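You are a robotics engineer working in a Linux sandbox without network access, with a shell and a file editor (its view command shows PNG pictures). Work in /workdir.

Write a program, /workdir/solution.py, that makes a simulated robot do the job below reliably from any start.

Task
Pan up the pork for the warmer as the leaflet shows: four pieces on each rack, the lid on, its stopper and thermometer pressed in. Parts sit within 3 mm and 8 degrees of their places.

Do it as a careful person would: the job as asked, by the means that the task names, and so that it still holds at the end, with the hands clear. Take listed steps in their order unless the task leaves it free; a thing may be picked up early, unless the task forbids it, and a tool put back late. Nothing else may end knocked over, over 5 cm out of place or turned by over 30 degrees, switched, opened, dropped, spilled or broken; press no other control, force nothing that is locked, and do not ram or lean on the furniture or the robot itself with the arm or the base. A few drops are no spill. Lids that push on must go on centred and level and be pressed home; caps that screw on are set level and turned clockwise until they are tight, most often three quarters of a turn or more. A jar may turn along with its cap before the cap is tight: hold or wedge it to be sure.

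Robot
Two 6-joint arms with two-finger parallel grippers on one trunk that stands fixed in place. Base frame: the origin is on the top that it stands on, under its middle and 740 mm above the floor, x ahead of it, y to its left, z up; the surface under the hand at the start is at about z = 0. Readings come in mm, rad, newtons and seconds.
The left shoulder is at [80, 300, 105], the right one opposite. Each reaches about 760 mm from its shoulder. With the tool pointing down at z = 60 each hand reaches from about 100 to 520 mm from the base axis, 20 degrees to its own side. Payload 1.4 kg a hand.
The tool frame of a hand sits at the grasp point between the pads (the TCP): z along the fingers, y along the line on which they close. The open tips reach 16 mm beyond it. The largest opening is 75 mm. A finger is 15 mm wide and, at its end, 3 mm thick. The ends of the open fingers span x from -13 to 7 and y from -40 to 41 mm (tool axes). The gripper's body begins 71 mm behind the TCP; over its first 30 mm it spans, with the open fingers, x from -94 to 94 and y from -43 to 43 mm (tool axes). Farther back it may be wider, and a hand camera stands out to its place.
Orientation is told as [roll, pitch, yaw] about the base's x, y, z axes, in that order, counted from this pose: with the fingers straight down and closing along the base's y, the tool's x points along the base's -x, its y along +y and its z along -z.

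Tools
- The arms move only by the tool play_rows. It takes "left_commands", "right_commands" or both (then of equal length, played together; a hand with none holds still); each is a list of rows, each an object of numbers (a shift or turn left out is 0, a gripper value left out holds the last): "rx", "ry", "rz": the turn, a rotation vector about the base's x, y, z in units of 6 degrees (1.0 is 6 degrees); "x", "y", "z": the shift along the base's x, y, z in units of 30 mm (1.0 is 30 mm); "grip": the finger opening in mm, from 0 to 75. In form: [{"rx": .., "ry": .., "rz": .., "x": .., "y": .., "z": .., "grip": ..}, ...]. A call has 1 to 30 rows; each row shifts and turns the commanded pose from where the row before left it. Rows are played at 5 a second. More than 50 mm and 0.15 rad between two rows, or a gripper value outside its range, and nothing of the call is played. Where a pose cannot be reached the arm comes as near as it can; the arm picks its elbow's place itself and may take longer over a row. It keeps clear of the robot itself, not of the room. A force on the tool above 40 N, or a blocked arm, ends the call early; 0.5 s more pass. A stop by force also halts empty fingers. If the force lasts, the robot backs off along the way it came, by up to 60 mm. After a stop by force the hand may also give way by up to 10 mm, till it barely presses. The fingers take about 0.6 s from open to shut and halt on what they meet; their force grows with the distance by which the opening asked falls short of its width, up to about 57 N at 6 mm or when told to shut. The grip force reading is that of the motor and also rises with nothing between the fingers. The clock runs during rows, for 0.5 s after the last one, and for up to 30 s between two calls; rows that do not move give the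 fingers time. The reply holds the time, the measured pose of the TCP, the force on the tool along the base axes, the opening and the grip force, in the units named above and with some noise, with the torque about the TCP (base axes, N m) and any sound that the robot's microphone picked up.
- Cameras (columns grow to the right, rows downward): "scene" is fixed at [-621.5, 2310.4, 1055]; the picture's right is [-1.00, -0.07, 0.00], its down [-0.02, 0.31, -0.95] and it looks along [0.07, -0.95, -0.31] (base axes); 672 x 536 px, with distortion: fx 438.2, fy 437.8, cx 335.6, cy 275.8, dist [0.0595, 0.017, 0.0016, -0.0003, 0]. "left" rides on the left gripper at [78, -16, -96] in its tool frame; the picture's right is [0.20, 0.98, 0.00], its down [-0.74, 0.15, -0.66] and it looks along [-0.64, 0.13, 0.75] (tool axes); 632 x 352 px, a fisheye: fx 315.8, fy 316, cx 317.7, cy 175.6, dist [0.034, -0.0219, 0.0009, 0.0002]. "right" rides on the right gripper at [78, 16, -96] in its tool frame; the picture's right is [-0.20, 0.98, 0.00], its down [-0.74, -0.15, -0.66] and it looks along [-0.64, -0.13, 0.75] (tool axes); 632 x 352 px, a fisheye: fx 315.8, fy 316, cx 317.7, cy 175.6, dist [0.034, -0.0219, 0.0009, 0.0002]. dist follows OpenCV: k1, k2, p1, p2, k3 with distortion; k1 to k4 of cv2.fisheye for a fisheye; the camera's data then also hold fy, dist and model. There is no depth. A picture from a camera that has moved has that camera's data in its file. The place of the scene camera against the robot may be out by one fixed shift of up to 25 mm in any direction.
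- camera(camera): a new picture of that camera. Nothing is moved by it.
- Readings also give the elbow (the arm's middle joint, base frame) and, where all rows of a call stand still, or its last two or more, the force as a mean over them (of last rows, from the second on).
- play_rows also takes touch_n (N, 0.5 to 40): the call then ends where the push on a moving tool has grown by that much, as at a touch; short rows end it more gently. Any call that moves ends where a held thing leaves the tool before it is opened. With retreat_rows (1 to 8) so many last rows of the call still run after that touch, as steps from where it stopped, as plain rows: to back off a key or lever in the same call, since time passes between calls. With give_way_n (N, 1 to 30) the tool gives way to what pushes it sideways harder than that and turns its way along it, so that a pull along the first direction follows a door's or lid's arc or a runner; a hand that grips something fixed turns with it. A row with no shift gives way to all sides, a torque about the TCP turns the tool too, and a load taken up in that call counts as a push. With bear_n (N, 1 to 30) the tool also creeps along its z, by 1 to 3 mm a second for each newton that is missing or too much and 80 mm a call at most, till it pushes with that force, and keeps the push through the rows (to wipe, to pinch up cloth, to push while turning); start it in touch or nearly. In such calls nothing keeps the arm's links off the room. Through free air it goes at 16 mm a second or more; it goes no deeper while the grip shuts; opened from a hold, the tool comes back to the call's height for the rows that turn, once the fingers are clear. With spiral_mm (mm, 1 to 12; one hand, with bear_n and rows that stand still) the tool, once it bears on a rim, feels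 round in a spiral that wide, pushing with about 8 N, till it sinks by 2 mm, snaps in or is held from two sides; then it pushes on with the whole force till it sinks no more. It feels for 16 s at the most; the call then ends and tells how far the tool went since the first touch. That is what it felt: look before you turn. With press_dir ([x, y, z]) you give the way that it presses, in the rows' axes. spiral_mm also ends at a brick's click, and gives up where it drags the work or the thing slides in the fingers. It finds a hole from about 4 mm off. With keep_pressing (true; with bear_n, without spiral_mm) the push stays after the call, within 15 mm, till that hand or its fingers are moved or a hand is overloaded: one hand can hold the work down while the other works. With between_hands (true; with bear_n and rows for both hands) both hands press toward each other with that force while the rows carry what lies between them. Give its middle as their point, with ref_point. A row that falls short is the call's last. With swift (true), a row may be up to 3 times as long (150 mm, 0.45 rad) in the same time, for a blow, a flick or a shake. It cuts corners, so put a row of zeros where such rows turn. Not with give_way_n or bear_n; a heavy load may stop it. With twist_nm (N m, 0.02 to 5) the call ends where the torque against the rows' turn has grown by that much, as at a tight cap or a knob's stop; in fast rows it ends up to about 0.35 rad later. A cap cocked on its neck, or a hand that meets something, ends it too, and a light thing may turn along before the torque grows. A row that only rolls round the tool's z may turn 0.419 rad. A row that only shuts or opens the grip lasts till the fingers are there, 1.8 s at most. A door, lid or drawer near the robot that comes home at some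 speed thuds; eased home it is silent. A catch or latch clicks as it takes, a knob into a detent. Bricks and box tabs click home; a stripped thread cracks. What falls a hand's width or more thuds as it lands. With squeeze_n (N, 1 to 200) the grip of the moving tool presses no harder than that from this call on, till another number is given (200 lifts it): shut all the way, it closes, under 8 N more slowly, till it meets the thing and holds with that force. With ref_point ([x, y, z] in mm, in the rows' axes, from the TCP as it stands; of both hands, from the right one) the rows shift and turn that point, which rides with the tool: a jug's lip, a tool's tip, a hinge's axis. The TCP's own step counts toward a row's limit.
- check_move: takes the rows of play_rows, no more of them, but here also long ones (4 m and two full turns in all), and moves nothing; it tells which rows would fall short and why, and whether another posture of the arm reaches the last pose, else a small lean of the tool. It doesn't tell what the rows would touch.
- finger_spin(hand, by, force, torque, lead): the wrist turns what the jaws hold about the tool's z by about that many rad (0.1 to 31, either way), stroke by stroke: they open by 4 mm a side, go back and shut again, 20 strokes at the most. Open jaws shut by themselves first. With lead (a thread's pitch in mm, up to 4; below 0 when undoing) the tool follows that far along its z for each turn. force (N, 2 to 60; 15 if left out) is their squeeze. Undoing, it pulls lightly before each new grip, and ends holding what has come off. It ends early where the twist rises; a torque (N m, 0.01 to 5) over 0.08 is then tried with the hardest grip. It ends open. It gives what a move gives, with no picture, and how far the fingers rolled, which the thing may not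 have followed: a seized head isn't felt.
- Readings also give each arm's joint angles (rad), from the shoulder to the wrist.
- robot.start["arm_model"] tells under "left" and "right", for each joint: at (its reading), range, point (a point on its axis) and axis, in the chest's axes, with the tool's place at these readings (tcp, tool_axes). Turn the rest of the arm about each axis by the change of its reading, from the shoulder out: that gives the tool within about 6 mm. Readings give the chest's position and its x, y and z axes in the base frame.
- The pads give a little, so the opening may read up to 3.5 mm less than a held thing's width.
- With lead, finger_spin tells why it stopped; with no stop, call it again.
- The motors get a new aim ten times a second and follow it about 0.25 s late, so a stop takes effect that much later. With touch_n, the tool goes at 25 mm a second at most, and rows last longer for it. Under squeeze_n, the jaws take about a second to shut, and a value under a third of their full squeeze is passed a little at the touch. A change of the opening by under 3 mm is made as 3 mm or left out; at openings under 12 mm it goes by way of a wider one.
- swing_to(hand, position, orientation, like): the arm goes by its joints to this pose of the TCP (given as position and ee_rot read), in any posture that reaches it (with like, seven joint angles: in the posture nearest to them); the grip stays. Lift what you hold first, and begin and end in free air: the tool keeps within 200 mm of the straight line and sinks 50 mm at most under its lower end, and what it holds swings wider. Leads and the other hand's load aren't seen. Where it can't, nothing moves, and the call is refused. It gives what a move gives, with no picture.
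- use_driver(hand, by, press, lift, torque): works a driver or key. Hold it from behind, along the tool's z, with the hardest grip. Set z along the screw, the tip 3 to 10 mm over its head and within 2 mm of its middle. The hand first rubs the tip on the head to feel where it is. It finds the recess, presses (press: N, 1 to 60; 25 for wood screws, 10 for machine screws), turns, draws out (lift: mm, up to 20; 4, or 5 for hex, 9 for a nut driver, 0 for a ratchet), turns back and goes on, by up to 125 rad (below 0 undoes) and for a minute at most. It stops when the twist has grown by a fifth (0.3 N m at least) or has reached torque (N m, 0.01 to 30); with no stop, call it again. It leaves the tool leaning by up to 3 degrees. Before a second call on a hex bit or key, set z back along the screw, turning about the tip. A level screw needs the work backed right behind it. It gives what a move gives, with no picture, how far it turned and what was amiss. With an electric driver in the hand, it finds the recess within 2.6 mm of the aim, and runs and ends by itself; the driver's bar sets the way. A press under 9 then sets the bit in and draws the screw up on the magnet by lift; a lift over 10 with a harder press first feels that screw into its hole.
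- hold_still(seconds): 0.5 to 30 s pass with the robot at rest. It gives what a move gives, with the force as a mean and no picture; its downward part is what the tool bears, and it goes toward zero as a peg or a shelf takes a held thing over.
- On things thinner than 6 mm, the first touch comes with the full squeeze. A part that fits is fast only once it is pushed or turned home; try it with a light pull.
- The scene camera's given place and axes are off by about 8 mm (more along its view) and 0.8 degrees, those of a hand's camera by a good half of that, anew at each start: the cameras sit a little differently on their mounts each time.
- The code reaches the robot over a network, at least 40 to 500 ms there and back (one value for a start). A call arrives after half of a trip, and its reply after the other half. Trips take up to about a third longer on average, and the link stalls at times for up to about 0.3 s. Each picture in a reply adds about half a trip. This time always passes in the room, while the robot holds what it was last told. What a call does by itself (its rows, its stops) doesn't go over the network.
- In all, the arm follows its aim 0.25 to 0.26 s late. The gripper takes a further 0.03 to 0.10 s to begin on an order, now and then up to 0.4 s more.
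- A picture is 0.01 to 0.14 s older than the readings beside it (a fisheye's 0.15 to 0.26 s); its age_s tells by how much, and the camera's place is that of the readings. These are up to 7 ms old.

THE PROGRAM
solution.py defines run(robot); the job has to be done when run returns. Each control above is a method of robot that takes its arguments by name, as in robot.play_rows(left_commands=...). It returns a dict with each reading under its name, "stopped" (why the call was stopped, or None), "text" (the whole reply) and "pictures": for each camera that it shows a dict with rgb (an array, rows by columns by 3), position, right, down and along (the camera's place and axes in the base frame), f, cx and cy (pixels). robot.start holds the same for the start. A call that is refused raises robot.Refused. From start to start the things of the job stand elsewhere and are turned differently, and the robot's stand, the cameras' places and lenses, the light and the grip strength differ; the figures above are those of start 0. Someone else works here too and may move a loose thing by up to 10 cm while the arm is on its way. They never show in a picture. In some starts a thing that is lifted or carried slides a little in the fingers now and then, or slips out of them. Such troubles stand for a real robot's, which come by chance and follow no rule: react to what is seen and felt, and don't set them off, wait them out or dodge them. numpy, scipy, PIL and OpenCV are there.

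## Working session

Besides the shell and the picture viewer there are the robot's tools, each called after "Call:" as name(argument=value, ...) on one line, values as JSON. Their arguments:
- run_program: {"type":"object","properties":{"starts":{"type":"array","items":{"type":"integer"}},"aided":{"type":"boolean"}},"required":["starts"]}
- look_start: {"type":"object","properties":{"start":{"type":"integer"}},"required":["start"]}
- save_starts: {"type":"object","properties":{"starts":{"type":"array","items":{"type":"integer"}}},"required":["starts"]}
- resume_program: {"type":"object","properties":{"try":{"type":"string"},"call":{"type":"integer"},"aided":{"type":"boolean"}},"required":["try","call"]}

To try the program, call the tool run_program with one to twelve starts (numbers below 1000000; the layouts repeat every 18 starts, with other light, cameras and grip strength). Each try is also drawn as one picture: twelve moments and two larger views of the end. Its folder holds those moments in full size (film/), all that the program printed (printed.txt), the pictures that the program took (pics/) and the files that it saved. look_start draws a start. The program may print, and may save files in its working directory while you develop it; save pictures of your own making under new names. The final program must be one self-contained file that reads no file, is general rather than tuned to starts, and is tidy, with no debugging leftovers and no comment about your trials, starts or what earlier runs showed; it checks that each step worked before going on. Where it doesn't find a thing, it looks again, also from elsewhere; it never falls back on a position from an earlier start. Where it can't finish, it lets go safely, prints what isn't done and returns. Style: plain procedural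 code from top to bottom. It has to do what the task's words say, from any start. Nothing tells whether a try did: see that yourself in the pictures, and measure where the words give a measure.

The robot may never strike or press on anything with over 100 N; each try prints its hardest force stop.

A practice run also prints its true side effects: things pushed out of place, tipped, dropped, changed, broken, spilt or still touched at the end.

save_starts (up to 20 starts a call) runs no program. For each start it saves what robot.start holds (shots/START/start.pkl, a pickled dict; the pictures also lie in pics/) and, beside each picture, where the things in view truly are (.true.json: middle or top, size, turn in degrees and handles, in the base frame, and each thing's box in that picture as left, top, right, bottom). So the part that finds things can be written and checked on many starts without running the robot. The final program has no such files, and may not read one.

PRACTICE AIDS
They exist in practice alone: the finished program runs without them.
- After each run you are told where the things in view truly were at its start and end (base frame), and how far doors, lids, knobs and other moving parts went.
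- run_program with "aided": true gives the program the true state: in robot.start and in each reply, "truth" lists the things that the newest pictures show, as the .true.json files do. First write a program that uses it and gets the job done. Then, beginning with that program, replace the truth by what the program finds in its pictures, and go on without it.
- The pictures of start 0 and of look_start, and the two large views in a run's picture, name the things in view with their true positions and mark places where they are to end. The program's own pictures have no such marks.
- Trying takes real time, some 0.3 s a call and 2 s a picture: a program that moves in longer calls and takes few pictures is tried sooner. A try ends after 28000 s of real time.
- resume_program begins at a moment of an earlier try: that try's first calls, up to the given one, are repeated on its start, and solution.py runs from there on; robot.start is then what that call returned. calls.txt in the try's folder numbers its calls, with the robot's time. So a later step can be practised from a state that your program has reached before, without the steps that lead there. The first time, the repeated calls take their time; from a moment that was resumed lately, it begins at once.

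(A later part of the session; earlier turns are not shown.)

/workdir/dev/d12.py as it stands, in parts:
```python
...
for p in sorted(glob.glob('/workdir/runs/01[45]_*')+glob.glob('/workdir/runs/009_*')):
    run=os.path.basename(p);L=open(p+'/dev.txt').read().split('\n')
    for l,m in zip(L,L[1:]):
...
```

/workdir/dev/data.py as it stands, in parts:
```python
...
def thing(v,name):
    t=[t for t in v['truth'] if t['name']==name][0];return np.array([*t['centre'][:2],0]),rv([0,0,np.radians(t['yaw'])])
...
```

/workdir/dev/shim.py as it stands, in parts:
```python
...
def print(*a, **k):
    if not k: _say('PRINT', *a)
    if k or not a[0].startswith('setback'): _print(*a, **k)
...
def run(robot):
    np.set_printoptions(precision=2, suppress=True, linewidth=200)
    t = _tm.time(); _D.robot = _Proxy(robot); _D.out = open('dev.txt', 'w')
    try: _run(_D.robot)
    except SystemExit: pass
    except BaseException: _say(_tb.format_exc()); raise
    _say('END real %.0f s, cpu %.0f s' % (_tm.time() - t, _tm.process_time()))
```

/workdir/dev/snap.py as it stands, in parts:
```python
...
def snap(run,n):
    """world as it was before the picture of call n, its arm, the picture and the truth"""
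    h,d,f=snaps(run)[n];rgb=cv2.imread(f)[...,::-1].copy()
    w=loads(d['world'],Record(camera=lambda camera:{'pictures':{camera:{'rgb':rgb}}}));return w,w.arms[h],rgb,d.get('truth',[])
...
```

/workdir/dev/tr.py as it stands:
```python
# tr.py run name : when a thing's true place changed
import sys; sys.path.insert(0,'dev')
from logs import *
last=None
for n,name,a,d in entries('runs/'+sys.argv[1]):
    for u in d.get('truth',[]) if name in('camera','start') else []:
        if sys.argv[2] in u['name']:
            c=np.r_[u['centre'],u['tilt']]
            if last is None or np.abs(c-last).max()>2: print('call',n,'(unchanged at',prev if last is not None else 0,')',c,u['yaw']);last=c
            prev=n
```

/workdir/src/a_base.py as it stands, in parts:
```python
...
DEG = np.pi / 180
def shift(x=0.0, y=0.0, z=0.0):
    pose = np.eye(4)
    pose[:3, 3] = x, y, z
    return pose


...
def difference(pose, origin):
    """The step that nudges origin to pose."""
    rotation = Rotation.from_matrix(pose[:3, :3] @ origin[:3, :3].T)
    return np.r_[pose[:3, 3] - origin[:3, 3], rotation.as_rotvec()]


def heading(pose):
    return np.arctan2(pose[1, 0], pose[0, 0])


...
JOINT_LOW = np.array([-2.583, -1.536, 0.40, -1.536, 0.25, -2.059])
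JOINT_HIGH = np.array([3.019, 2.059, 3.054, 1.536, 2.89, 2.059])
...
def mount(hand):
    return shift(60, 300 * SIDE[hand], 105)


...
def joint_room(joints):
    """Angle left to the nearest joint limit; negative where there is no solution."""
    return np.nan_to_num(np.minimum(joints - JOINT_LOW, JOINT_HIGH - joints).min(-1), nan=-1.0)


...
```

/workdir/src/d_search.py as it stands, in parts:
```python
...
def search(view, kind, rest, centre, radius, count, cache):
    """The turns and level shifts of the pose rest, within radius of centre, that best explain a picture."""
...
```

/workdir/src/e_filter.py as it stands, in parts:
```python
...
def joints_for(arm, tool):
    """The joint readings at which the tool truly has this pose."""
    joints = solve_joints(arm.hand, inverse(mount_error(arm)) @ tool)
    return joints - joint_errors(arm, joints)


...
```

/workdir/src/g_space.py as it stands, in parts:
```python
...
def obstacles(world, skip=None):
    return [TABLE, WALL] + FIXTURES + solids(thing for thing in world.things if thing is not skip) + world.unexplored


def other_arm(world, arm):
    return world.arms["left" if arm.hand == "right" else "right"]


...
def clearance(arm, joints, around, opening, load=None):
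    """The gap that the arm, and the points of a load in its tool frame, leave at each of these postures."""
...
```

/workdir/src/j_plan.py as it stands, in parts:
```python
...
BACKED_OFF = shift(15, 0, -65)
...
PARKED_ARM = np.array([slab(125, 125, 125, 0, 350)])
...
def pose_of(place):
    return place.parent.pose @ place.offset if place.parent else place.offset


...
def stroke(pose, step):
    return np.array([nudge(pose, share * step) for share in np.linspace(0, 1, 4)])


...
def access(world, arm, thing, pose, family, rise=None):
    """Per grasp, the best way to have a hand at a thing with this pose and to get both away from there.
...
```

```bash
cd /workdir; cat > dev/sum.py <<'E'
# sum.py prefix : one line per try
import sys,glob,re,collections
for p in sorted(glob.glob(f'/workdir/runs/{sys.argv[1]}_*'),key=lambda p:int(p.split('start')[1])):
    L=open(p+'/dev.txt').read().split('\n');last={};c=collections.Counter()
    for l in L:
        m=re.search(r'INSPECT (.*?) (\d+) .*TRUE off \[\s*(\S+)\s+(\S+?)\s*\] z \[(.*?)\] yaw (\S+) tilt (\S+)',l)
        if m: last[int(m[2])]=(m[1],(float(m[3])**2+float(m[4])**2)**.5,abs(int(m[6])),int(m[7]))
        if '] PLAN' in l: c['tip' if 'TIP' in l else 'relay' if 'RELAY' in l else 'plan']+=1
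        if 'PRINT' in l: c['set']+=1
        if 'left the tool' in l and 'TEXT' in l: c['drop']+=1
    pk=[v for v in last.values() if v[0]=='pork']
    print(p.split('/')[-1][4:],dict(c),'| pork',' '.join('%.1f'%v[1]+('/y%d'%v[2] if v[2]>4 else '')+('/T%d'%v[3] if v[3]>4 else '') for v in pk),'|',' '.join('%s %.1f'%(v[0][:3],v[1])+('/T%d'%v[3] if v[3]>3 else '') for v in last.values() if v[0]!='pork'),'|',[l for l in L if 'END' in l][-1:][0][1:].replace('END real','') if any('END' in l for l in L) else 'no end')
E
python3 dev/sum.py 016; for s in 45 46; do grep -E "PLAN|PRINT|TEXT|CLEAR|PINCH" runs/016_start$s/dev.txt | cut -c1-170 | tail -12; done
```

```text
start36 {'plan': 19, 'relay': 6, 'tip': 9, 'set': 4} | pork 1.6 1.0 1.9 1.7 0.4 1.1 2.6 0.4 | low 1.0 tal 0.0 lid 1.0 sto 1.0 the 0.4 | 809 1331s]  3817 s, cpu 168 s
start37 {'plan': 13, 'relay': 5, 'tip': 4} | pork 1.4 1.9 1.0 2.1 1.4 1.6 0.2 2.1 | low 0.0 tal 0.0 lid 2.0 sto 0.6 the 0.5 | 625 1027s]  3035 s, cpu 125 s
start40 {'plan': 19, 'relay': 3, 'tip': 3, 'set': 1} | pork 2.2 1.7 2.0 0.7 1.0 3.6 0.7 1.5 | low 1.0 tal 1.0 lid 2.2 sto 1.0 the 0.5 | 675 1257s]  3616 s, cpu 165 s
start41 {'plan': 18, 'tip': 3, 'relay': 3} | pork 0.6 2.1 1.6 1.3 0.9 0.7 1.6 1.3 | low 0.0 tal 1.0 lid 1.0 sto 1.7 the 0.5 | 654 1159s]  3349 s, cpu 105 s
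start42 {'plan': 16, 'relay': 4, 'tip': 14, 'set': 1} | pork 0.1 0.8 2.8 1.1 0.9 1.3 1.3 0.9 | low 0.0 tal 1.4 lid 2.8 sto 0.6 the 0.9 | 880 1534s]  4440 s, cpu 151 s
start43 {'plan': 21, 'relay': 4, 'tip': 6, 'set': 1} | pork 1.2 1.5 0.2 2.5 1.3 1.2 2.0 1.9 | low 1.0 tal 1.0 lid 2.2 sto 0.5 the 1.5 | 846 1411s]  4053 s, cpu 131 s
start44 {'plan': 16, 'relay': 6, 'tip': 6, 'set': 4} | pork 0.1 1.8 0.7 1.0 1.5 1.0 1.7 0.4 | low 0.0 tal 1.0 lid 1.0 sto 0.8 | 869 1601s]  4620 s, cpu 250 s
start45 {'set': 7} | pork  |  | 46 115s]  368 s, cpu 48 s
start46 {'plan': 9, 'relay': 3, 'tip': 6, 'set': 4} | pork 2.0 2.2 0.9 0.0 | low 1.0 tal 1.0 | 458 996s]  2817 s, cpu 144 s
start48 {'plan': 16, 'set': 9, 'relay': 7, 'tip': 7} | pork 1.3 1.5 2.3 1.9 4.7 0.4 1.8 3.3 | low 1.4 tal 0.0 lid 2.0 | 964 1600s]  4591 s, cpu 161 s
start49 {'plan': 18, 'relay': 4, 'tip': 4, 'set': 1} | pork 2.5 1.4 0.0 2.0 0.6 1.5 0.4 1.1 | low 2.0 tal 0.0 lid 1.0 sto 1.2 the 0.9 | 717 1208s]  3602 s, cpu 115 s
start52 {'plan': 19, 'drop': 1, 'set': 1, 'relay': 4, 'tip': 10} | pork 0.8 2.1 2.8 2.1 3.4 1.2 1.3 4.0 | low 1.0 tal 1.0 lid 1.0 sto 0.6 the 0.6 | 917 1471s]  4209 s, cpu 138 s
[45 111s] CLEARING low rack 0
[45 111s] PRINT not done: low rack on the pan
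[45 111s] PRINT not done: pork on the low rack
[45 111s] PRINT not done: tall rack on the pan
[45 111s] PRINT not done: pork on the tall rack
[45 111s] PRINT not done: lid on the pan
[45 111s] PRINT not done: stopper on the lid
[45 111s] PRINT not done: thermometer on the lid
[379 835s]   TEXT None | ['right hand out of reach, approached as far as the arm can: row 4 (row 4: the arm would meet the other arm; short by 9.0 mm and 0.0 rad)'] [[0.4
[380 835s] PLAN right pork 10 [ 155. -229.    3.] -> [ 358. -134.   18.] RELAY cost 8.2 lean 30 tilt -0 true 22 cpu 132
[385 851s]   PINCH 44.2 [86  2  1  2  1  4  2  2] [20 50 27  0  0  1  0  0]
[406 888s] PLAN right pork 10 [ 360. -132.   18.] -> [ 308. -145.   26.] TIP-65 cost 4.1 lean 22 tilt 22 true 0 cpu 140
[412 906s]   PINCH 44.2 [16 12 69  0  1  0  2  0] [21  0 78  0  0  0  0  0]
[430 936s] PLAN left pork 10 [ 331. -127.   18.] -> [228. 215.  65.]  cost 0.9 lean 20 tilt -0 true 0 cpu 142
[438 958s]   PINCH 41.1 [95  2  0  1  0  0  0  0] [99  0  0  0  0  0  0  0]
[457 991s] CLEARING pork 0
[457 991s] PRINT not done: pork on the tall rack
[457 991s] PRINT not done: lid on the pan
[457 991s] PRINT not done: stopper on the lid
[457 991s] PRINT not done: thermometer on the lid
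```

```bash
cd /workdir; cut -c1-200 runs/016_start45/dev.txt | head -30; echo; grep -E "PLAN|PRINT|TEXT|CLEAR|PINCH|FOLLOW" runs/016_start46/dev.txt | cut -c1-160 | sed -n 14,40p
```

```text
[42 73s] SURVEY cpu 47 []
[42 73s]     pan [203.  46.  -0.] 88 err [-0.  -0.3 -0. ] yaw 0.4 tilt 0/0
[42 73s]     grate [ 298. -321.   -0.] 77 err [ 0.4  0.2 -0. ] yaw -0.4 tilt 0/0
[42 73s]     low rack [193. 381.   0.] 89 err [-0.  -0.3 -0.5] yaw 0.3 tilt 0/0
[42 73s]     tall rack [469. 422.  -0.] 96 err [-0.1  0.7 -0.3] yaw -0.5 tilt 0/0
[42 73s]     lid [618.  29.   0.] -178 err [-0.1  0.3 -1. ] yaw 0.1 tilt 0/0
[42 73s]     holder [ 540. -236.   -0.] 90 no truth
[42 73s]     leaflet [670. 448.   0.] -90 err [ 0.5 -0.9  2.1] yaw 0.1 tilt 0/0
[42 73s]     pork [ 355. -372.   17.] 166 err [ 1.5 -0.7 -0.6] yaw -0.7 tilt 1/0
[42 73s]     pork [371. -69.  -1.] 65 err [ 0.7  1.  -1.1] yaw -0.6 tilt 1/0
[42 73s]     pork [ 556. -406.   -1.] 37 err [-3.   0.4 -0.6] yaw 1.6 tilt 1/0
[42 73s]     pork [ 259. -192.   18.] 172 err [ 0.9 -1.8  0.2] yaw 1.6 tilt 0/0
[42 73s]     pork [ 337. -447.   18.] 169 err [ 0.7 -0.3  0. ] yaw -0.6 tilt 1/0
[42 73s]     pork [ 194. -500.    3.] 170 err [ 0.9 -2.2  1. ] yaw -1.1 tilt 1/124
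[42 73s]     pork [ 373. -300.   17.] -9 err [-0.2 -0.2 -0.7] yaw 0.1 tilt 1/0
[42 73s]     pork [ 230. -317.   18.] 169 err [ 1.1 -1.3 -0.3] yaw -1.1 tilt 0/0
[42 73s]     stopper [422. 116.   1.] 0 err [0.2 0.3 0.7] yaw 0.0 tilt 1/0
[42 73s]     thermometer [ 559. -313.    0.] 0 err [ 1.  -0.8  0.4] yaw 0.0 tilt 0/0
[45 111s]   look low:1.0/0.87/6 pan:0.2/0.83/0 | low rack True err [-0.2 -0.5 -0.5] yaw 0.3 tilt 0/0
[45 111s] INSPECT low rack 2 err [-0.  -0.3 -0.5] yaw 0.3 tilt 0/0 => err [-0.2 -0.5 -0.5] yaw 0.3 tilt 0/0
[45 111s] CLEARING low rack 0
[45 111s] PRINT not done: low rack on the pan
[45 111s] PRINT not done: pork on the low rack
[45 111s] PRINT not done: tall rack on the pan
[45 111s] PRINT not done: pork on the tall rack
[45 111s] PRINT not done: lid on the pan
[45 111s] PRINT not done: stopper on the lid
[45 111s] PRINT not done: thermometer on the lid
[46 115s] END real 368 s, cpu 48 s

[200 464s]   PINCH 41.1 [94  2  0  0  0  0  1  2] [97  0  0  0  0  0  1  2]
[219 502s] PLAN left pork 9 [ 296. -113.   18.] -> [224. 280.  13.]  cost 3.8 lean 14 tilt 10 true 0 cpu 102
[226 524s]   PINCH 42.9 [96  0  0  0  0  0  2  2] [98  0  0  0  0  0  0  2]
[255 583s] PLAN left tall rack 3 [424. 489.   0.] -> [231. 175.   4.]  cost 0.3 lean 16 tilt 0 true 0 cpu 104
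[267 606s]   FOLLOW pan 0 False [0. 0. 0.] err [-0.4 -0.3  0.1] yaw -0.2 tilt 0/0
[283 642s] PLAN right pork 11 [ 520. -277.   -1.] -> [ 288. -123.   26.] TIP+65 cost 4.4 lean 34 tilt -22 true 0 cpu 114
[290 658s]   PINCH 44.2 [86  2  1  2  1  4  2  2] [95  2  0  0  0  0  2  2]
[295 668s] PLAN right pork 11 [ 521. -278.   -0.] -> [ 324. -160.   26.] TIP-65 cost 4.5 lean 22 tilt 21 true 0 cpu 117
[301 684s]   PINCH 44.2 [94  1  0  0  0  0  3  2] [98  0  0  0  0  0  0  2]
[306 693s] PLAN right pork 11 [ 521. -277.   -0.] -> [235.  71.  65.]  cost 1.7 lean 27 tilt -0 true 0 cpu 118
[313 707s]   PINCH 40.8 [98  0  0  0  0  0  0  2] [98  0  0  0  0  0  0  2]
[330 735s] PLAN right pork 12 [ 292. -406.   -1.] -> [ 294. -139.   26.] TIP+65 cost 4.0 lean 24 tilt -22 true 0 cpu 121
[335 748s]   PINCH 43.9 [87  2  1  2  1  3  2  2] [94  2  0  0  0  0  2  2]
[340 761s] PLAN right pork 12 [ 291. -408.   -1.] -> [ 288. -131.   26.] TIP-65 cost 4.0 lean 22 tilt 22 true 0 cpu 127
[346 777s]   PINCH 44.2 [94  1  0  0  0  0  3  2] [98  0  0  0  0  0  0  2]
[351 785s] PLAN right pork 12 [ 292. -408.   -1.] -> [232. 136.  65.]  cost 2.3 lean 39 tilt -0 true 0 cpu 127
[359 800s]   PINCH 40.8 [98  0  0  0  0  0  0  2] [98  0  0  0  0  0  0  2]
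[379 835s]   TEXT None | ['right hand out of reach, approached as far as the arm can: row 4 (row 4: the arm would meet the other arm; short by 9.0 mm and 0.0 ra
[380 835s] PLAN right pork 10 [ 155. -229.    3.] -> [ 358. -134.   18.] RELAY cost 8.2 lean 30 tilt -0 true 22 cpu 132
[385 851s]   PINCH 44.2 [86  2  1  2  1  4  2  2] [20 50 27  0  0  1  0  0]
[406 888s] PLAN right pork 10 [ 360. -132.   18.] -> [ 308. -145.   26.] TIP-65 cost 4.1 lean 22 tilt 22 true 0 cpu 140
[412 906s]   PINCH 44.2 [16 12 69  0  1  0  2  0] [21  0 78  0  0  0  0  0]
[430 936s]   FOLLOW pork 10 True [20.5 18.3 -7.7] err [-1.  -1.   0.3] yaw 1.5 tilt 0/0
[430 936s] PLAN left pork 10 [ 331. -127.   18.] -> [228. 215.  65.]  cost 0.9 lean 20 tilt -0 true 0 cpu 142
[438 958s]   PINCH 41.1 [95  2  0  1  0  0  0  0] [99  0  0  0  0  0  0  0]
[457 991s] CLEARING pork 0
[457 991s] PRINT not done: pork on the tall rack
```

```bash
cd /workdir; for s in 44 48; do grep -E "PLAN (left|right) (stop|therm|lid)|PRINT|TEXT|CLEAR|PRESS|FOLLOW (stop|therm)" runs/016_start$s/dev.txt | cut -c1-170 ; OMP_NUM_THREADS=1 python3 dev/tr.py 016_start$s thermo | tail -3;  done; OMP_NUM_THREADS=1 python3 dev/tr.py 016_start48 stopper | tail -5
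```

```text
[479 868s] PRINT setback: the pork is not seen between the fingers
[608 1110s] PLAN left lid 4 [585. 205.   0.] -> [294. 257.  55.]  cost 2.5 lean 39 tilt 28 true 0 cpu 213
[643 1185s] PLAN right stopper 15 [596. -92.   0.] -> [157.  48.   0.] RELAY cost 6.3 lean 33 tilt -0 true 0 cpu 234
[666 1237s] PLAN left stopper 15 [156.  48.   1.] -> [295. 331. 126.]  cost 1.3 lean 20 tilt -0 true 0 cpu 237
[687 1278s]   TEXT None | ['heard: snap'] [[-0.7, -1.2, 15.1]]
[688 1280s] PRESS True calls 6 from z 128.9 moved [-0.5  0.6 -3.5]
[697 1296s] PLAN right thermometer 16 [ 572. -186.    0.] -> [294. 184. 112.]  cost 1.9 lean 37 tilt 0 true 0 cpu 241
[719 1333s] PRINT setback: the thermometer missed its hole
[731 1350s] PRINT setback: the thermometer missed its hole
[743 1367s] PRINT setback: the thermometer missed its hole
[759 1392s]   FOLLOW thermometer 16 False [0. 0. 0.] err [ 7.2 -7.3  7. ] yaw -0.0 tilt 0/56
[761 1397s]   FOLLOW thermometer 16 False [0. 0. 0.] err [ 7.2 -7.3  7. ] yaw -0.0 tilt 0/56
[763 1400s]   FOLLOW thermometer 16 False [0. 0. 0.] err [ 7.2 -7.3  7. ] yaw -0.0 tilt 0/56
[765 1405s]   FOLLOW thermometer 16 False [0. 0. 0.] err [ 7.2 -7.3  7. ] yaw -0.0 tilt 0/56
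[767 1408s]   FOLLOW thermometer 16 False [0. 0. 0.] err [ 7.2 -7.3  7. ] yaw -0.0 tilt 0/56
[769 1412s]   FOLLOW thermometer 16 False [0. 0. 0.] err [ 7.2 -7.3  7. ] yaw -0.0 tilt 0/56
call 747 (unchanged at 738 ) [158.  13.  61.   1.] 17.0
call 749 (unchanged at 747 ) [158.  13.  47.   2.] 17.0
call 759 (unchanged at 749 ) [166.   6.  12.  56.] 28.0
[88 179s] PRINT setback: the pork meets something above its place
[100 195s] PRINT setback: the pork meets something above its place
[102 198s] PRINT setback: the pork can't be set down as it is held
[113 213s] PRINT setback: the pork meets something above its place
[189 322s] PRINT setback: the pork meets something above its place
[201 338s] PRINT setback: the pork meets something above its place
[213 354s] PRINT setback: the pork meets something above its place
[226 373s] PRINT setback: the pork meets something above its place
[242 396s] PRINT setback: the pork meets something above its place
[628 1004s]   FOLLOW thermometer 16 False [0. 0. 0.] err [ 3.  -0.7  1. ] yaw -0.0 tilt 1/0
[819 1322s] PLAN left lid 4 [573. 237.   0.] -> [276. 259.  55.]  cost 1.0 lean 35 tilt -35 true 0 cpu 118
[848 1365s] CLEARING stopper 10
[851 1387s] CLEARING stopper 10
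[851 1387s] PLAN right thermometer 16 [620. -78.   1.] -> [145. -45.   0.] RELAY cost 14.6 lean 40 tilt -1 true 0 cpu 144
[877 1437s]   FOLLOW thermometer 16 False [0. 0. 0.] err [8.4 7.  7. ] yaw -0.0 tilt 0/56
[879 1442s]   FOLLOW thermometer 16 False [0. 0. 0.] err [8.4 7.  7. ] yaw -0.0 tilt 0/56
[881 1445s]   FOLLOW thermometer 16 False [0. 0. 0.] err [8.4 7.  7. ] yaw -0.0 tilt 0/56
[883 1448s]   FOLLOW thermometer 16 False [0. 0. 0.] err [8.4 7.  7. ] yaw -0.0 tilt 0/56
[885 1452s]   FOLLOW thermometer 16 False [0. 0. 0.] err [8.4 7.  7. ] yaw -0.0 tilt 0/56
[887 1455s]   FOLLOW thermometer 16 False [0. 0. 0.] err [8.4 7.  7. ] yaw -0.0 tilt 0/56
[928 1526s] PLAN right stopper 15 [581.  15.   1.] -> [171.  28.   0.] RELAY cost 7.3 lean 41 tilt -0 true 0 cpu 157
[954 1581s] PLAN left stopper 15 [171.  27.  -0.] -> [290. 331. 127.]  cost 1.6 lean 20 tilt -0 true 0 cpu 160
call 865 (unchanged at 856 ) [143. -51.  66.   1.] 150.0
call 868 (unchanged at 865 ) [143. -48.  46.   3.] 151.0
call 877 (unchanged at 868 ) [148. -56.  12.  56.] 158.0
call 0 (unchanged at 0 ) [576.  15.  15.   0.] -24.0
call 939 (unchanged at 934 ) [171.  21.  56.   4.] 97.0
call 942 (unchanged at 939 ) [167.  27.  30.   1.] 99.0
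call 952 (unchanged at 942 ) [167.  24.  15.   0.] 98.0
```

```bash
cd /workdir; cat > dev/a1.py <<'E'
from snap import *
import sys
np.set_printoptions(legacy='1.25',precision=2,suppress=True,linewidth=200)
def why(w,arm,thing,pose,family,rise=None):
    kind=thing.kind;around=obstacles(w,thing)+[(mount(other_arm(w,arm).hand),PARKED_ARM)]
    names=['table','wall','post','mountL','mountR']+[t.kind.name for t in w.things if t is not thing and t.pose is not None]+['parked']
    tools=pose@kind.turns[:,None]@family.poses;out=[]
    for T in tools.reshape(-1,4,4):
        S=T@stroke(shift(),difference(BACKED_OFF,shift()));J=joints_for(arm,S);room=joint_room(J).min()
        if room<-.0: continue
        g=[clearance(arm,J,[s],family.opening).min() for s in around];i=np.argmin(g)
        Jl=joints_for(arm,shift(z=rise or 45)@T)
        out.append((round(min(g),1),names[i],round(room,2),int(np.minimum(J-JOINT_LOW,JOINT_HIGH-J).min(0).argmin()),'lift',round(float(joint_room(Jl)),2),'z',T[:3,2].round(2)))
    return sorted(out,key=lambda o:-min(o[0]/100,o[2]))
if __name__=='__main__':
    run=sys.argv[1];w,arm,rgb,T=snap(run,int(sys.argv[2]));t=w.things[int(sys.argv[3])];print(t.kind.name,t.pose[:3,3],heading(t.pose)/DEG)
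    pl=[p for s in w.steps for p in s if p.kind is t.kind and not any(o.place is p for o in w.things)]
    for a in w.arms.values():
      for f in t.kind.families:
        print(a.hand,'take',np.isfinite(access(w,a,t,t.pose,f).costs).sum(),why(w,a,t,t.pose,f)[:3])
        for p in pl[:1]: print(a.hand,'give',np.isfinite(access(w,a,t,pose_of(p),f,p.rise).costs).sum(),why(w,a,t,pose_of(p),f,p.rise)[:3])
E
OMP_NUM_THREADS=1 python3 dev/a1.py 016_start45 45 2; OMP_NUM_THREADS=1 python3 dev/a1.py 016_start46 457 14;  tail -12 runs/016_start46/dev.txt | cut -c1-200 | head -6
```

```text
low rack [192.9  380.52   0.02] 89.30593434156202
left take 0 [(13.5, 'mountL', 0.03, 3, 'lift', 0.12, 'z', array([-0.41,  0.01, -0.91])), (-1.0, 'mountL', 0.11, 3, 'lift', 0.19, 'z', array([-0.28,  0.  , -0.96])), (-12.1, 'mountL', 0.17, 3, 'lift', 0.26, 'z', array([-0.14,  0.  , -0.99]))]
left give 6 [(18.1, 'pan', 0.34, 3, 'lift', 0.29, 'z', array([ 0.14, -0.  , -0.99])), (18.0, 'pan', 0.27, 3, 'lift', 0.21, 'z', array([ 0.,  0., -1.])), (18.1, 'pan', 0.18, 3, 'lift', 0.13, 'z', array([-0.14,  0.  , -0.99]))]
right take 0 []
right give 8 [(18.1, 'pan', 0.27, 5, 'lift', 0.25, 'z', array([ 0.14, -0.  , -0.99])), (18.1, 'pan', 0.32, 3, 'lift', 0.25, 'z', array([ 0.28, -0.01, -0.96])), (18.1, 'pan', 0.26, 3, 'lift', 0.19, 'z', array([ 0.14, -0.  , -0.99]))]
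pork [257.12   0.09   4.72] -179.13975312802336
left take 0 [(-4.6, 'pan', 0.01, 3, 'lift', 0.07, 'z', array([-0.17,  0.15, -0.97])), (-4.9, 'pan', 0.11, 5, 'lift', 0.14, 'z', array([ 0.  ,  0.16, -0.99])), (-5.0, 'pan', 0.21, 5, 'lift', 0.21, 'z', array([ 0.18,  0.16, -0.97]))]
left give 3 [(2.4, 'tall rack', 0.19, 3, 'lift', 0.27, 'z', array([ 0.17,  0.01, -0.98])), (2.3, 'tall rack', 0.1, 3, 'lift', 0.17, 'z', array([ 0.,  0., -1.])), (0.9, 'tall rack', 0.07, 3, 'lift', 0.14, 'z', array([-0.01,  0.17, -0.98]))]
left take 0 [(-4.1, 'pan', 0.06, 5, 'lift', 0.1, 'z', array([ 0.  , -0.02, -1.  ])), (-4.2, 'pan', 0.6, 3, 'lift', 0.68, 'z', array([ 0.5 , -0.01, -0.86])), (-4.2, 'pan', 0.52, 3, 'lift', 0.58, 'z', array([ 0.35, -0.01, -0.94]))]
left give 26 [(12.4, 'tall rack', 0.15, 3, 'lift', 0.23, 'z', array([ 0.17,  0.01, -0.98])), (9.3, 'tall rack', 0.11, 3, 'lift', 0.2, 'z', array([ 0.17,  0.18, -0.97])), (8.4, 'tall rack', 0.16, 3, 'lift', 0.24, 'z', array([ 0.17,  0.01, -0.98]))]
right take 0 [(-5.2, 'pan', 0.01, 5, 'lift', 0.03, 'z', array([ 0.18,  0.16, -0.97])), (-5.3, 'pan', 0.73, 3, 'lift', 0.78, 'z', array([ 0.34,  0.15, -0.93])), (-5.3, 'pan', 0.49, 3, 'lift', 0.54, 'z', array([ 0.  ,  0.16, -0.99]))]
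right give 0 []
right take 0 [(-3.6, 'pan', 0.84, 3, 'lift', 0.89, 'z', array([-0.  ,  0.48, -0.87])), (-3.7, 'pan', 0.82, 3, 'lift', 0.87, 'z', array([-0.  ,  0.48, -0.87])), (-3.8, 'pan', 0.7, 2, 'lift', 0.84, 'z', array([ 0.34,  0.46, -0.82]))]
right give 0 [(-28.3, 'parked', 0.14, 5, 'lift', -1.0, 'z', array([-0.02,  0.5 , -0.87])), (-36.2, 'parked', 0.07, 2, 'lift', -1.0, 'z', array([-0.19,  0.49, -0.85])), (-41.5, 'parked', 0.16, 5, 'lift', -1.0, 'z', array([-0.02,  0.5 , -0.87]))]
[452 982s]   grip (56,) 56.2 0.0
[455 985s]   look tal:0.4/0.85/1 pan:0.3/0.83/1 | pork True err [-1.  -0.8  0.1] yaw 0.5 tilt 0/0
[455 985s] PLACED pork [0.4 0.  0.1] TRUE off [ 1.  -0.8] z [65.0, 105.0] yaw -0 tilt 0
[457 991s]   look tal:0.2/0.78/6 lid:0.6/0.52/2 sto:1.0/0.91/5 pan:0.3/0.54/2 hol:0.3/0.48/5 | pork True err [-1.1  1.7  2.7] yaw -0.2 tilt 1/124
[457 991s]   MEASURE [  0.   3. 249.] [84  3  1  4  1  6  1  2]
[457 991s] INSPECT pork 14 err [-1.1  1.7  2.7] yaw -0.2 tilt 1/124 => err [-0.9  2.5  2.7] yaw -0.2 tilt 1/124
```

```bash
cd /workdir; grep -E "^\[42 " runs/016_start46/dev.txt | grep pork | cut -c1-120; ls runs/016_start46/pics | tail -3; cat dev/v.py | head -20; OMP_NUM_THREADS=1 python3 dev/v.py x1.5 016_start46 457
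```

```text
[42 86s]     pork [ 375. -271.   17.] 90 err [ 1.   0.3 -0.9] yaw 1.1 tilt 0/0
[42 86s]     pork [399. -83.  17.] -3 err [ 0.8  0.6 -0.8] yaw 0.3 tilt 1/0
[42 86s]     pork [ 416. -391.   -1.] 43 err [ 0.5  0.1 -0.7] yaw -0.5 tilt 4/0
[42 86s]     pork [ 154. -228.    3.] 56 err [-0.7 -2.1 -0.5] yaw 0.0 tilt 1/24
[42 86s]     pork [ 519. -277.    0.] 157 err [-1.   0.6  0.4] yaw 2.0 tilt 3/0
[42 86s]     pork [ 289. -405.   -1.] 134 err [ 2.5 -0.3 -0.9] yaw -0.8 tilt 1/0
[42 86s]     pork [ 398. -160.   18.] 5 err [ 0.   0.2 -0.3] yaw 0.8 tilt 0/0
[42 86s]     pork [257.   1.   5.] -179 err [-0.9  1.1  2.9] yaw -0.3 tilt 1/124
506_left.png
508_left.json
508_left.png
import sys; sys.path.insert(0,'dev')
from snap import *
ims=[];sc=1
for a in sys.argv[1:]:
    if 'start' in a: run=a;continue
    if a[0]=='x': sc=float(a[1:]);continue
    im=cv2.imread(snaps(run)[int(a)][2]);im=cv2.resize((255*(im/255)**.65).astype(np.uint8),None,fx=sc,fy=sc,interpolation=cv2.INTER_CUBIC);ims.append(label(im,run[-2:]+':'+a))
grid(ims,int(1900//ims[0].shape[1]))
```

View /workdir/v/a.jpg

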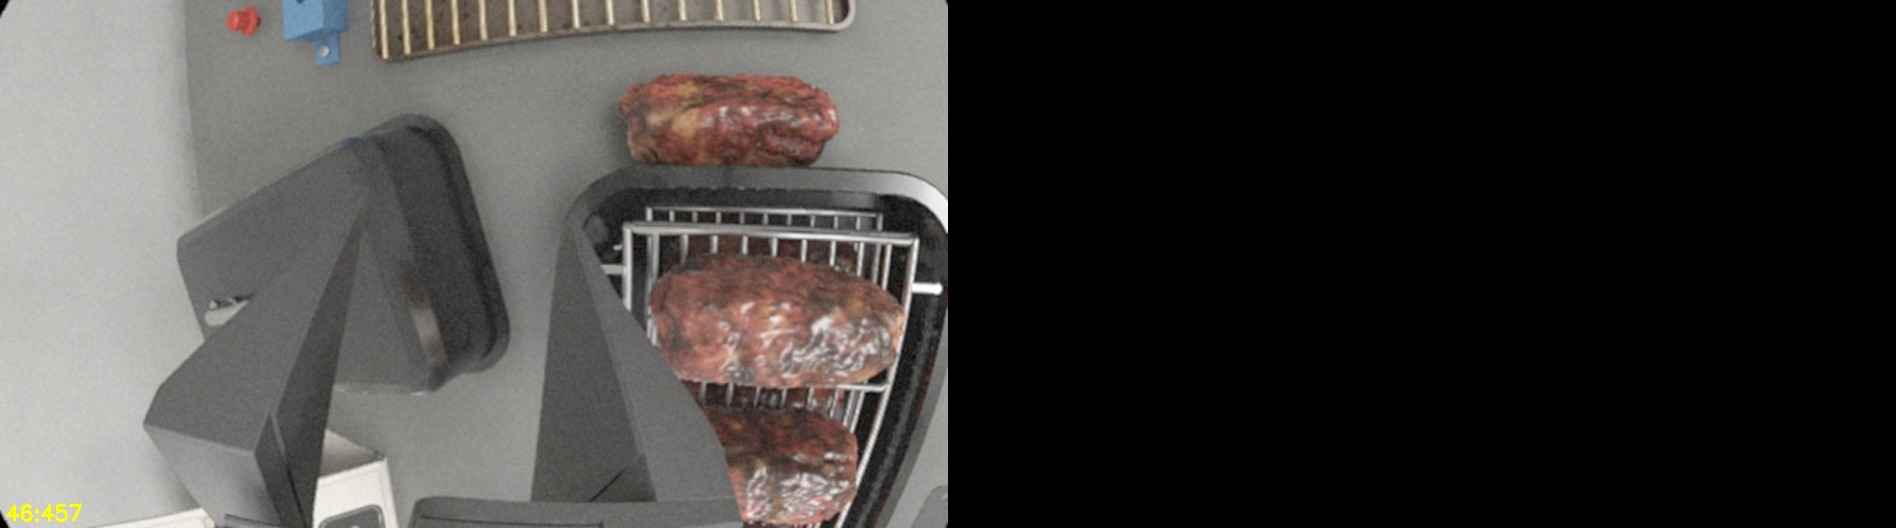

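```bash
cd /workdir; grep -E "^\[(69[7-9]|7[0-3][0-9]) " runs/016_start44/dev.txt | cut -c1-170 | head -42; OMP_NUM_THREADS=1 python3 dev/a1.py 016_start48 848 15 | cut -c1-330
```

```text
[697 1296s]   look the:1.0/0.65/1 hol:0.4/0.57/1 | thermometer True err [ 1.3 -1.1  0.4] yaw -0.0 tilt 1/0
[697 1296s] INSPECT thermometer 16 err [ 1.3 -1.5  0.4] yaw -0.0 tilt 1/0 => err [ 1.3 -1.1  0.4] yaw -0.0 tilt 1/0
[697 1296s] PLAN right thermometer 16 [ 572. -186.    0.] -> [294. 184. 112.]  cost 1.9 lean 37 tilt 0 true 0 cpu 241
[699 1301s]   look the:1.0/0.77/0 | thermometer True err [ 1.1 -1.1  0.4] yaw -0.0 tilt 1/0
[702 1305s]   look the:1.0/0.69/0 | None
[705 1310s]   settle 3  [1.1 2.1 2.4] [ 0.9 -1.1  0.2] 0.2 deg [-1.9, -1.3, -0.5]
[706 1311s]   grip (0, 200) 40.2 56.2
[710 1320s]   held False [0. 0. 0.] [0. 0. 0.] err [ 1.1 -1.7  1.4] yaw -0.0 tilt 0/1
[710 1320s]   look lid:0.5/0.63/1 sto:0.5/0.95/1 | lid True err [-0.3  0.7 -0.5] yaw 0.1 tilt 0/0
[711 1322s]   settle 1  [ 1.7  0.8 -4.5] [1.1 0.1 1.1] 0.3 deg [2.3, 3.4, 1.2]
[713 1324s]   held False [0. 0. 0.] [0. 0. 0.] err [ 0.  -2.1  1. ] yaw -0.0 tilt 1/2
[713 1324s]   look lid:0.4/0.65/4 sto:0.5/0.94/1 | None
[718 1331s]   settle 5  [-0.6  0.5 -3.9] [-0.8 -0.2 -0.3] 0.1 deg [-0.5, -0.2, -0.9]
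[719 1333s] PRINT setback: the thermometer missed its hole
[723 1339s]   held False [0. 0. 0.] [0. 0. 0.] err [ 2.4 -0.2  1.2] yaw -0.0 tilt 0/1
[723 1339s]   look lid:0.4/0.61/12 | lid True err [-0.5  0.5 -0.5] yaw 0.1 tilt 0/0
[726 1343s]   settle 3  [ 3.9 -2.6  0.8] [-0.4  1.  -4.6] 0.5 deg [0.6, 3.5, 0.5]
[728 1345s]   held True [ 0.5 -0.2 -0.4] [ 0.2  2.3 -0.1] err [ 0.  -2.1  0.7] yaw -0.0 tilt 3/1
[728 1345s]   look lid:0.4/0.50/7 | None
[730 1348s]   settle 2  [-1.6  2.5 -2.3] [-0.2  0.2  0.6] 0.2 deg [0.0, 1.0, 0.0]
[731 1350s] PRINT setback: the thermometer missed its hole
[735 1356s]   held True [ 0.8  0.1 -0.7] [-0.   0.6  0. ] err [ 0.4 -0.9  1.3] yaw -0.0 tilt 1/2
[735 1356s]   look lid:0.5/0.51/1 sto:0.7/0.75/1 hol:0.7/0.75/19 | lid True err [-0.2  0.8 -0.5] yaw -0.0 tilt 0/0
[736 1358s]   settle 1  [ 2.4 -1.3  2. ] [ 0.3 -0.3 -5. ] 0.5 deg [0.6, 0.7, -0.6]
[738 1359s]   held True [-0.2  0.3  0.1] [-0.2 -0.3  0.3] err [ 0.4 -0.7  1.3] yaw -0.0 tilt 1/2
[738 1359s]   look lid:0.5/0.48/1 sto:0.8/0.76/1 hol:0.7/0.77/20 | None
stopper [581.31  15.28   1.06] 0.012117872940139976
left take 0 [(2.7, 'holder', 0.17, 2, 'lift', -1.0, 'z', array([ 0.62,  0.22, -0.76])), (1.1, 'holder', 0.37, 2, 'lift', 0.08, 'z', array([ 0.66,  0.23, -0.71])), (0.9, 'holder', 0.18, 2, 'lift', -1.0, 'z', array([ 0.54, -0.  , -0.84]))]
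left give 9 [(8.8, 'lid', 0.1, 3, 'lift', 0.4, 'z', array([ 0.59, -0.34, -0.73])), (8.8, 'lid', 0.11, 3, 'lift', 0.36, 'z', array([ 0.55, -0.32, -0.77])), (8.8, 'lid', 0.11, 3, 'lift', 0.33, 'z', array([ 0.5 , -0.29, -0.82]))]
right take 0 [(3.1, 'holder', 0.34, 2, 'lift', -0.02, 'z', array([ 0.57,  0.2 , -0.8 ])), (2.7, 'holder', 0.56, 2, 'lift', 0.38, 'z', array([ 0.62,  0.22, -0.76])), (1.1, 'holder', 0.73, 2, 'lift', 0.59, 'z', array([ 0.66,  0.23, -0.71]))]
right give 0 []
```

```bash
cd /workdir; grep -E "^\[(7[0-9]|8[0-9]|9[0-9]|10[0-9]|11[0-9]|12[0-9]) " runs/016_start48/dev.txt | cut -c1-150 | head -48
```

```text
[70 150s]   look low:0.9/0.86/3 pan:0.8/0.65/1 | low rack True err [-1.1  0.5 -0.9] yaw 0.3 tilt 0/0
[70 150s] INSPECT low rack 2 err [-1.1  0.4 -1.1] yaw 0.3 tilt 0/0 => err [-1.1  0.5 -0.9] yaw 0.3 tilt 0/0 [0.6 0.4 0.3] TRUE off [-1.2  0.8] z [4.0,
[72 154s]   look gra:0.2/0.57/6 low:0.2/0.82/2 sto:0.6/0.96/2 pan!:0.2/0.36/4 hol:0.6/0.66/16 | pork True err [ 0.  -1.5 -1.2] yaw 1.2 tilt 19/20
[72 154s]   FOLLOW pork 12 True [-4.1 -0.8 -0.1] err [-7.8 -0.7 -0.9] yaw -0.2 tilt 16/20
[72 154s]   MEASURE [ 55.  -5. 226.] [99  0  0  0  0  0  0  0]
[72 154s] INSPECT pork 12 err [-0.1 -1.5 -1.1] yaw 1.2 tilt 19/20 => err [-8.2 -0.4 -3.1] yaw -0.1 tilt 14/20
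[72 154s] PLAN left pork 12 [203.  35.  11.] -> [267. 220.  13.]  cost 1.7 lean 4 tilt 0 true 20 cpu 50
[74 157s]   look gra:0.5/0.60/2 low:0.8/0.86/2 pan:0.6/0.51/2 | pork True err [-8.2 -0.5 -2.9] yaw -0.1 tilt 14/20
[77 163s]   settle 1  [1.1 0.  0.8] [ 0.5  0.9 -1.5] 0.3 deg [0.2, 0.5, -0.2]
[78 164s]   grip (0, 25) 40.6 24.5
[78 164s]   PINCH 40.6 [99  0  0  0  0  0  0  0] [100   0   0   0   0   0   0   0]
[79 164s]   mottle True 352 err [-8.1  0.3 -2.9] yaw -0.3 tilt 14/20
[83 171s]   track True [0. 0.] 0 err [-7.8 -0.  -2. ] yaw -0.8 tilt 0/35
[83 171s]   look gra:0.4/0.81/3 low:0.7/0.79/2 pan:0.5/0.66/1 | None
[83 171s]   settle 0  [0.7 0.2 2.8] [0.7 0.2 2.8] 0.5 deg None
[85 175s]   track True [ 0.  -1.2] 2 err [-8.  -0.6 -1.4] yaw -0.7 tilt 1/31
[85 175s]   look gra:0.2/0.67/2 low:0.8/0.75/2 tal!:0.6/0.22/1 pan:0.5/0.69/1 hol:0.3/0.42/6 | None
[88 179s]   settle 3 BLOCKED [1.  0.9 9.5] [ 9.  -1.4  0.3] 1.8 deg [1.1, -0.8, 3.8]
[88 179s] PRINT setback: the pork meets something above its place
[92 183s]   track True [-2.3 -3.7] 8 err [-9.8  0.2 -0.9] yaw 0.2 tilt 7/16
[92 183s]   look gra:0.3/0.76/4 low:0.7/0.76/1 pan:0.5/0.66/1 | None
[93 185s]   settle 1  [ 1.9 -0.2  2.1] [-0.2 -0.6  3.5] 0.7 deg [-0.3, 0.2, -1.8]
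[95 188s]   track True [-2.5 -3.7] 9 err [-9.5 -0.8 -0.5] yaw -0.6 tilt 1/21
[95 188s]   FOLLOW tall rack 3 False [0. 0. 0.] err [ 0.9  0.6 -0.1] yaw -0.0 tilt 0/0
[95 188s]   look low:0.7/0.68/4 tal!:0.6/0.16/7 pan:0.5/0.56/3 hol!:0.2/0.20/4 | None
[100 195s]   settle 5 BLOCKED [-0.5 -0.2  5.6] [ 3.  -1.2 -1.7] 0.9 deg [0.5, 0.4, 3.5]
[100 195s] PRINT setback: the pork meets something above its place
[102 198s] PRINT setback: the pork can't be set down as it is held
[105 202s]   track True [-2.  -1.7] 21 err [-9.7 -0.  -4.5] yaw 0.1 tilt 12/13
[105 202s]   look gra:0.3/0.79/1 low:0.5/0.74/2 sto:0.3/0.78/0 pan:0.6/0.63/1 | None
[106 205s]   settle 1  [1.  0.7 1.6] [ 1.  -1.8 -2.7] 0.7 deg [0.4, -0.5, -1.9]
[108 207s]   track False [-2.  -1.7] 21 err [-10.9  -0.1  -3.3] yaw -0.7 tilt 1/25
[108 207s]   look gra:0.3/0.63/1 low!:0.3/0.07/1 pan:0.7/0.61/6 | None
[113 213s]   settle 5 BLOCKED [0.8 0.1 4.5] [ 2.3 -0.8  1.8] 0.7 deg [-0.4, 1.9, -0.9]
[113 213s] PRINT setback: the pork meets something above its place
[117 218s]   track False [-2.  -1.7] 21 err [-11.8  -0.5  -3.6] yaw 0.4 tilt 0/21
[117 218s]   look gra:0.4/0.78/1 the!:0.7/0.42/4 pan:0.4/0.69/1 | None
[118 219s]   settle 1  [-2.6 -1.3  1.4] [-0.2 -1.5  1.8] 0.3 deg [-0.4, 0.0, -1.7]
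[120 222s]   track False [-2.  -1.7] 21 err [-10.5   0.1  -4.4] yaw -0.2 tilt 1/22
[120 222s]   look gra:0.4/0.71/2 the:0.5/0.48/2 pan:0.4/0.61/3 | None
[125 228s]   settle 5  [0.5 0.5 5. ] [0.9 0.4 0.8] 0.4 deg [0.5, 0.6, 2.1]
```

```bash
cd /workdir; cat > dev/acc.py <<'E'
import sys,glob,re,numpy as np
np.set_printoptions(legacy='1.25',precision=1,suppress=True,linewidth=200)
R=[]
for p in sorted(sum([glob.glob(f'/workdir/runs/{a}_*') for a in sys.argv[1:]],[])):
    L=open(p+'/dev.txt').read().split('\n');last={};n={}
    for l in L:
        m=re.search(r'^\[(\d+) .*INSPECT pork (\d+) .*=> err \[(.*?)\].*?/\d+ \[(.*?)\] TRUE off \[(.*?)\] z \[(.*?),',l)
        if m: i=int(m[2]);n[i]=n.get(i,0)+1;last[i]=[int(p.split('start')[1]),i,int(m[1]),n[i],*map(float,m[3].split()),float(m[4].split()[0]),*map(float,m[5].split()),float(m[6])]
    R+=last.values()
R=np.array(R);d=np.hypot(R[:,8],R[:,9]);print(len(R),'rms off across/along',R[:,8].std().round(2),R[:,9].std().round(2),'est err along/across',R[:,4].std().round(2),R[:,5].std().round(2),'own misfit rms',np.sqrt((R[:,7]**2).mean()).round(2),'inspections',R[:,3].mean())
print('start i call n | est err along across z | own | true across along | z');print(R[d>2.4])
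print([(t,(d>t).sum()) for t in(1.5,2,2.5,3,3.5)])
E
python3 dev/acc.py 016; grep -h "INSPECT lid.*TRUE" runs/016_*/dev.txt | sed 's/.*=>//' | cut -c1-120
```

```text
84 rms off across/along 0.76 1.5 est err along/across 1.64 1.1 own misfit rms 1.19 inspections 1.25
start i call n | est err along across z | own | true across along | z
[[ 36.   13.  619.    1.   -3.8   1.5  -0.3   0.2  -0.1   2.6  65. ]
 [ 40.    8.  465.    1.    2.7   0.4  -0.3   1.7  -0.8   3.5  65. ]
 [ 42.   11.  254.    1.   -1.8   1.    0.1   1.    0.5   2.8  13. ]
 [ 43.   14.  230.    1.    0.1   0.5  -1.    1.3   1.7  -1.8  13. ]
 [ 48.    8.  810.    1.   -5.   -1.1  -0.1   1.5  -0.2   4.7  65. ]
 [ 48.   14.  816.    1.    4.2  -0.1   0.1   1.3  -1.1   3.1  65. ]
 [ 49.   10.  215.    1.    1.8   0.8   0.2   0.7  -0.7  -2.4  13. ]
 [ 52.   12.  293.    1.    1.6   0.2   0.2   1.5  -1.    2.6  13. ]
 [ 52.    7.  740.    2.   -3.6   2.2   0.4   1.5   0.3   3.4  65. ]
 [ 52.   13.  786.    2.   -3.    1.6   0.4   1.7   0.    4.   65. ]]
[(1.5, 37), (2, 20), (2.5, 8), (3, 5), (3.5, 3)]
 err [0.8 0.6 0.4] yaw -0.0 tilt 0/0 [0.8 1.5 0.5] TRUE off [-1. -0.] z [55.0, 168.0] yaw 0 tilt 0
 err [ 0.4  1.  -1.2] yaw -0.5 tilt 0/0 [0.7 0.4 0.8] TRUE off [-1. -0.] z [55.0, 168.0] yaw 1 tilt 0
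 err [ 1.1 -1.  -0.9] yaw -0.0 tilt 1/0 [1.2 0.  1.1] TRUE off [-2. -0.] z [55.0, 168.0] yaw 0 tilt 0
 err [ 0.3 -0.3 -0.8] yaw -0.0 tilt 1/0 [1.9 0.1 0.7] TRUE off [-2. -0.] z [55.0, 168.0] yaw 0 tilt 0
 err [-1.8  0.7 -0.7] yaw -0.5 tilt 1/0 [1.5 0.7 1.3] TRUE off [-2.  -1.1] z [55.0, 168.0] yaw 1 tilt 0
 err [-0.7 -0.  -1. ] yaw -0.6 tilt 1/0 [3.1 0.3 1. ] TRUE off [-2.  -0.1] z [55.0, 168.0] yaw 1 tilt 0
 err [-1.8 -1.1 -1.2] yaw -0.6 tilt 2/0 [2.3 0.2 2. ] TRUE off [-0.9 -2. ] z [55.0, 168.0] yaw 1 tilt 0
 err [-1.6 -0.5 -1.6] yaw 0.4 tilt 2/0 [2.9 0.2 2. ] TRUE off [-1. -1.] z [55.0, 168.0] yaw -0 tilt 0
 err [-1.6 -0.7 -1.3] yaw -0.9 tilt 2/0 [2.1 0.1 1.7] TRUE off [-0.9 -2. ] z [55.0, 168.0] yaw 1 tilt 0
 err [2.5 0.9 0.6] yaw 0.3 tilt 1/0 [1.3 1.4 0.9] TRUE off [ 2. -1.] z [55.0, 168.0] yaw -0 tilt 0
 err [-0.6  1.8 -0.8] yaw -0.3 tilt 1/0 [2.  0.  0.7] TRUE off [-0. -1.] z [55.0, 168.0] yaw 1 tilt 0
 err [-0.2  0.3 -0.1] yaw 0.6 tilt 1/0 [1.3 1.  0.8] TRUE off [-1.2 -0.8] z [55.0, 168.0] yaw 1 tilt 0
 err [-1.4 -0.3 -0.8] yaw 0.6 tilt 0/0 [0.3 0.4 0.2] TRUE off [-2.4 -1.5] z [55.0, 168.0] yaw 1 tilt 0
 err [ 0.7 -2.  -0.5] yaw -0.2 tilt 1/0 [2.5 0.2 0.7] TRUE off [2. 0.] z [55.0, 168.0] yaw 0 tilt 0
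 err [ 1.1 -2.  -0.8] yaw 0.1 tilt 1/0 [2.7 0.  1.2] TRUE off [-2. -0.] z [55.0, 168.0] yaw 0 tilt 0
 err [ 1.4 -2.1 -1.1] yaw 0.1 tilt 2/0 [1.7 0.3 1.8] TRUE off [0. 0.] z [55.0, 168.0] yaw 0 tilt 0
 err [ 1.3 -1.5 -1.1] yaw 0.1 tilt 1/0 [0.9 0.3 0.9] TRUE off [-1. -2.] z [55.0, 168.0] yaw 0 tilt 0
 err [-0.5  1.3 -0.5] yaw -0.0 tilt 1/0 [1.2 0.6 0.9] TRUE off [1. 0.] z [55.0, 168.0] yaw 0 tilt 0
 err [0.3 1.1 0.2] yaw 0.2 tilt 1/0 [0.9 1.2 0.9] TRUE off [ 0.3 -2. ] z [55.0, 168.0] yaw -0 tilt 0
 err [ 1.4  2.4 -0.7] yaw -0.5 tilt 1/0 [2.1 0.2 0.9] TRUE off [-1.  1.] z [55.0, 168.0] yaw 1 tilt 0
 err [ 2.1  1.2 -0.9] yaw -0.5 tilt 1/0 [2.3 0.  1.3] TRUE off [0. 0.] z [55.0, 168.0] yaw 1 tilt 0
 err [ 1.1  1.8 -0.4] yaw -0.3 tilt 1/0 [2.  0.5 1.4] TRUE off [0. 1.] z [55.0, 168.0] yaw 1 tilt 0
 err [ 1.4  1.  -0.9] yaw -0.5 tilt 1/0 [1.6 0.  1.4] TRUE off [-0. -1.] z [55.0, 168.0] yaw 1 tilt 0
 err [ 0.1  1.7 -1. ] yaw -0.4 tilt 0/0 [1.  0.1 0.8] TRUE off [-1.  0.] z [55.0, 168.0] yaw 1 tilt 0
 err [-0.4 -1.  -0.5] yaw -0.7 tilt 1/0 [1.3 0.3 0.9] TRUE off [-1.  0.] z [55.0, 168.0] yaw 1 tilt 0
 err [-0.5 -1.  -0.3] yaw -0.3 tilt 0/0 [2.2 0.6 0.7] TRUE off [-1.  0.] z [55.0, 168.0] yaw 0 tilt 0
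 err [-0.4 -0.9 -0.2] yaw 0.4 tilt 1/0 [0.8 0.6 1.2] TRUE off [0. 1.] z [55.0, 168.0] yaw -1 tilt 0
```

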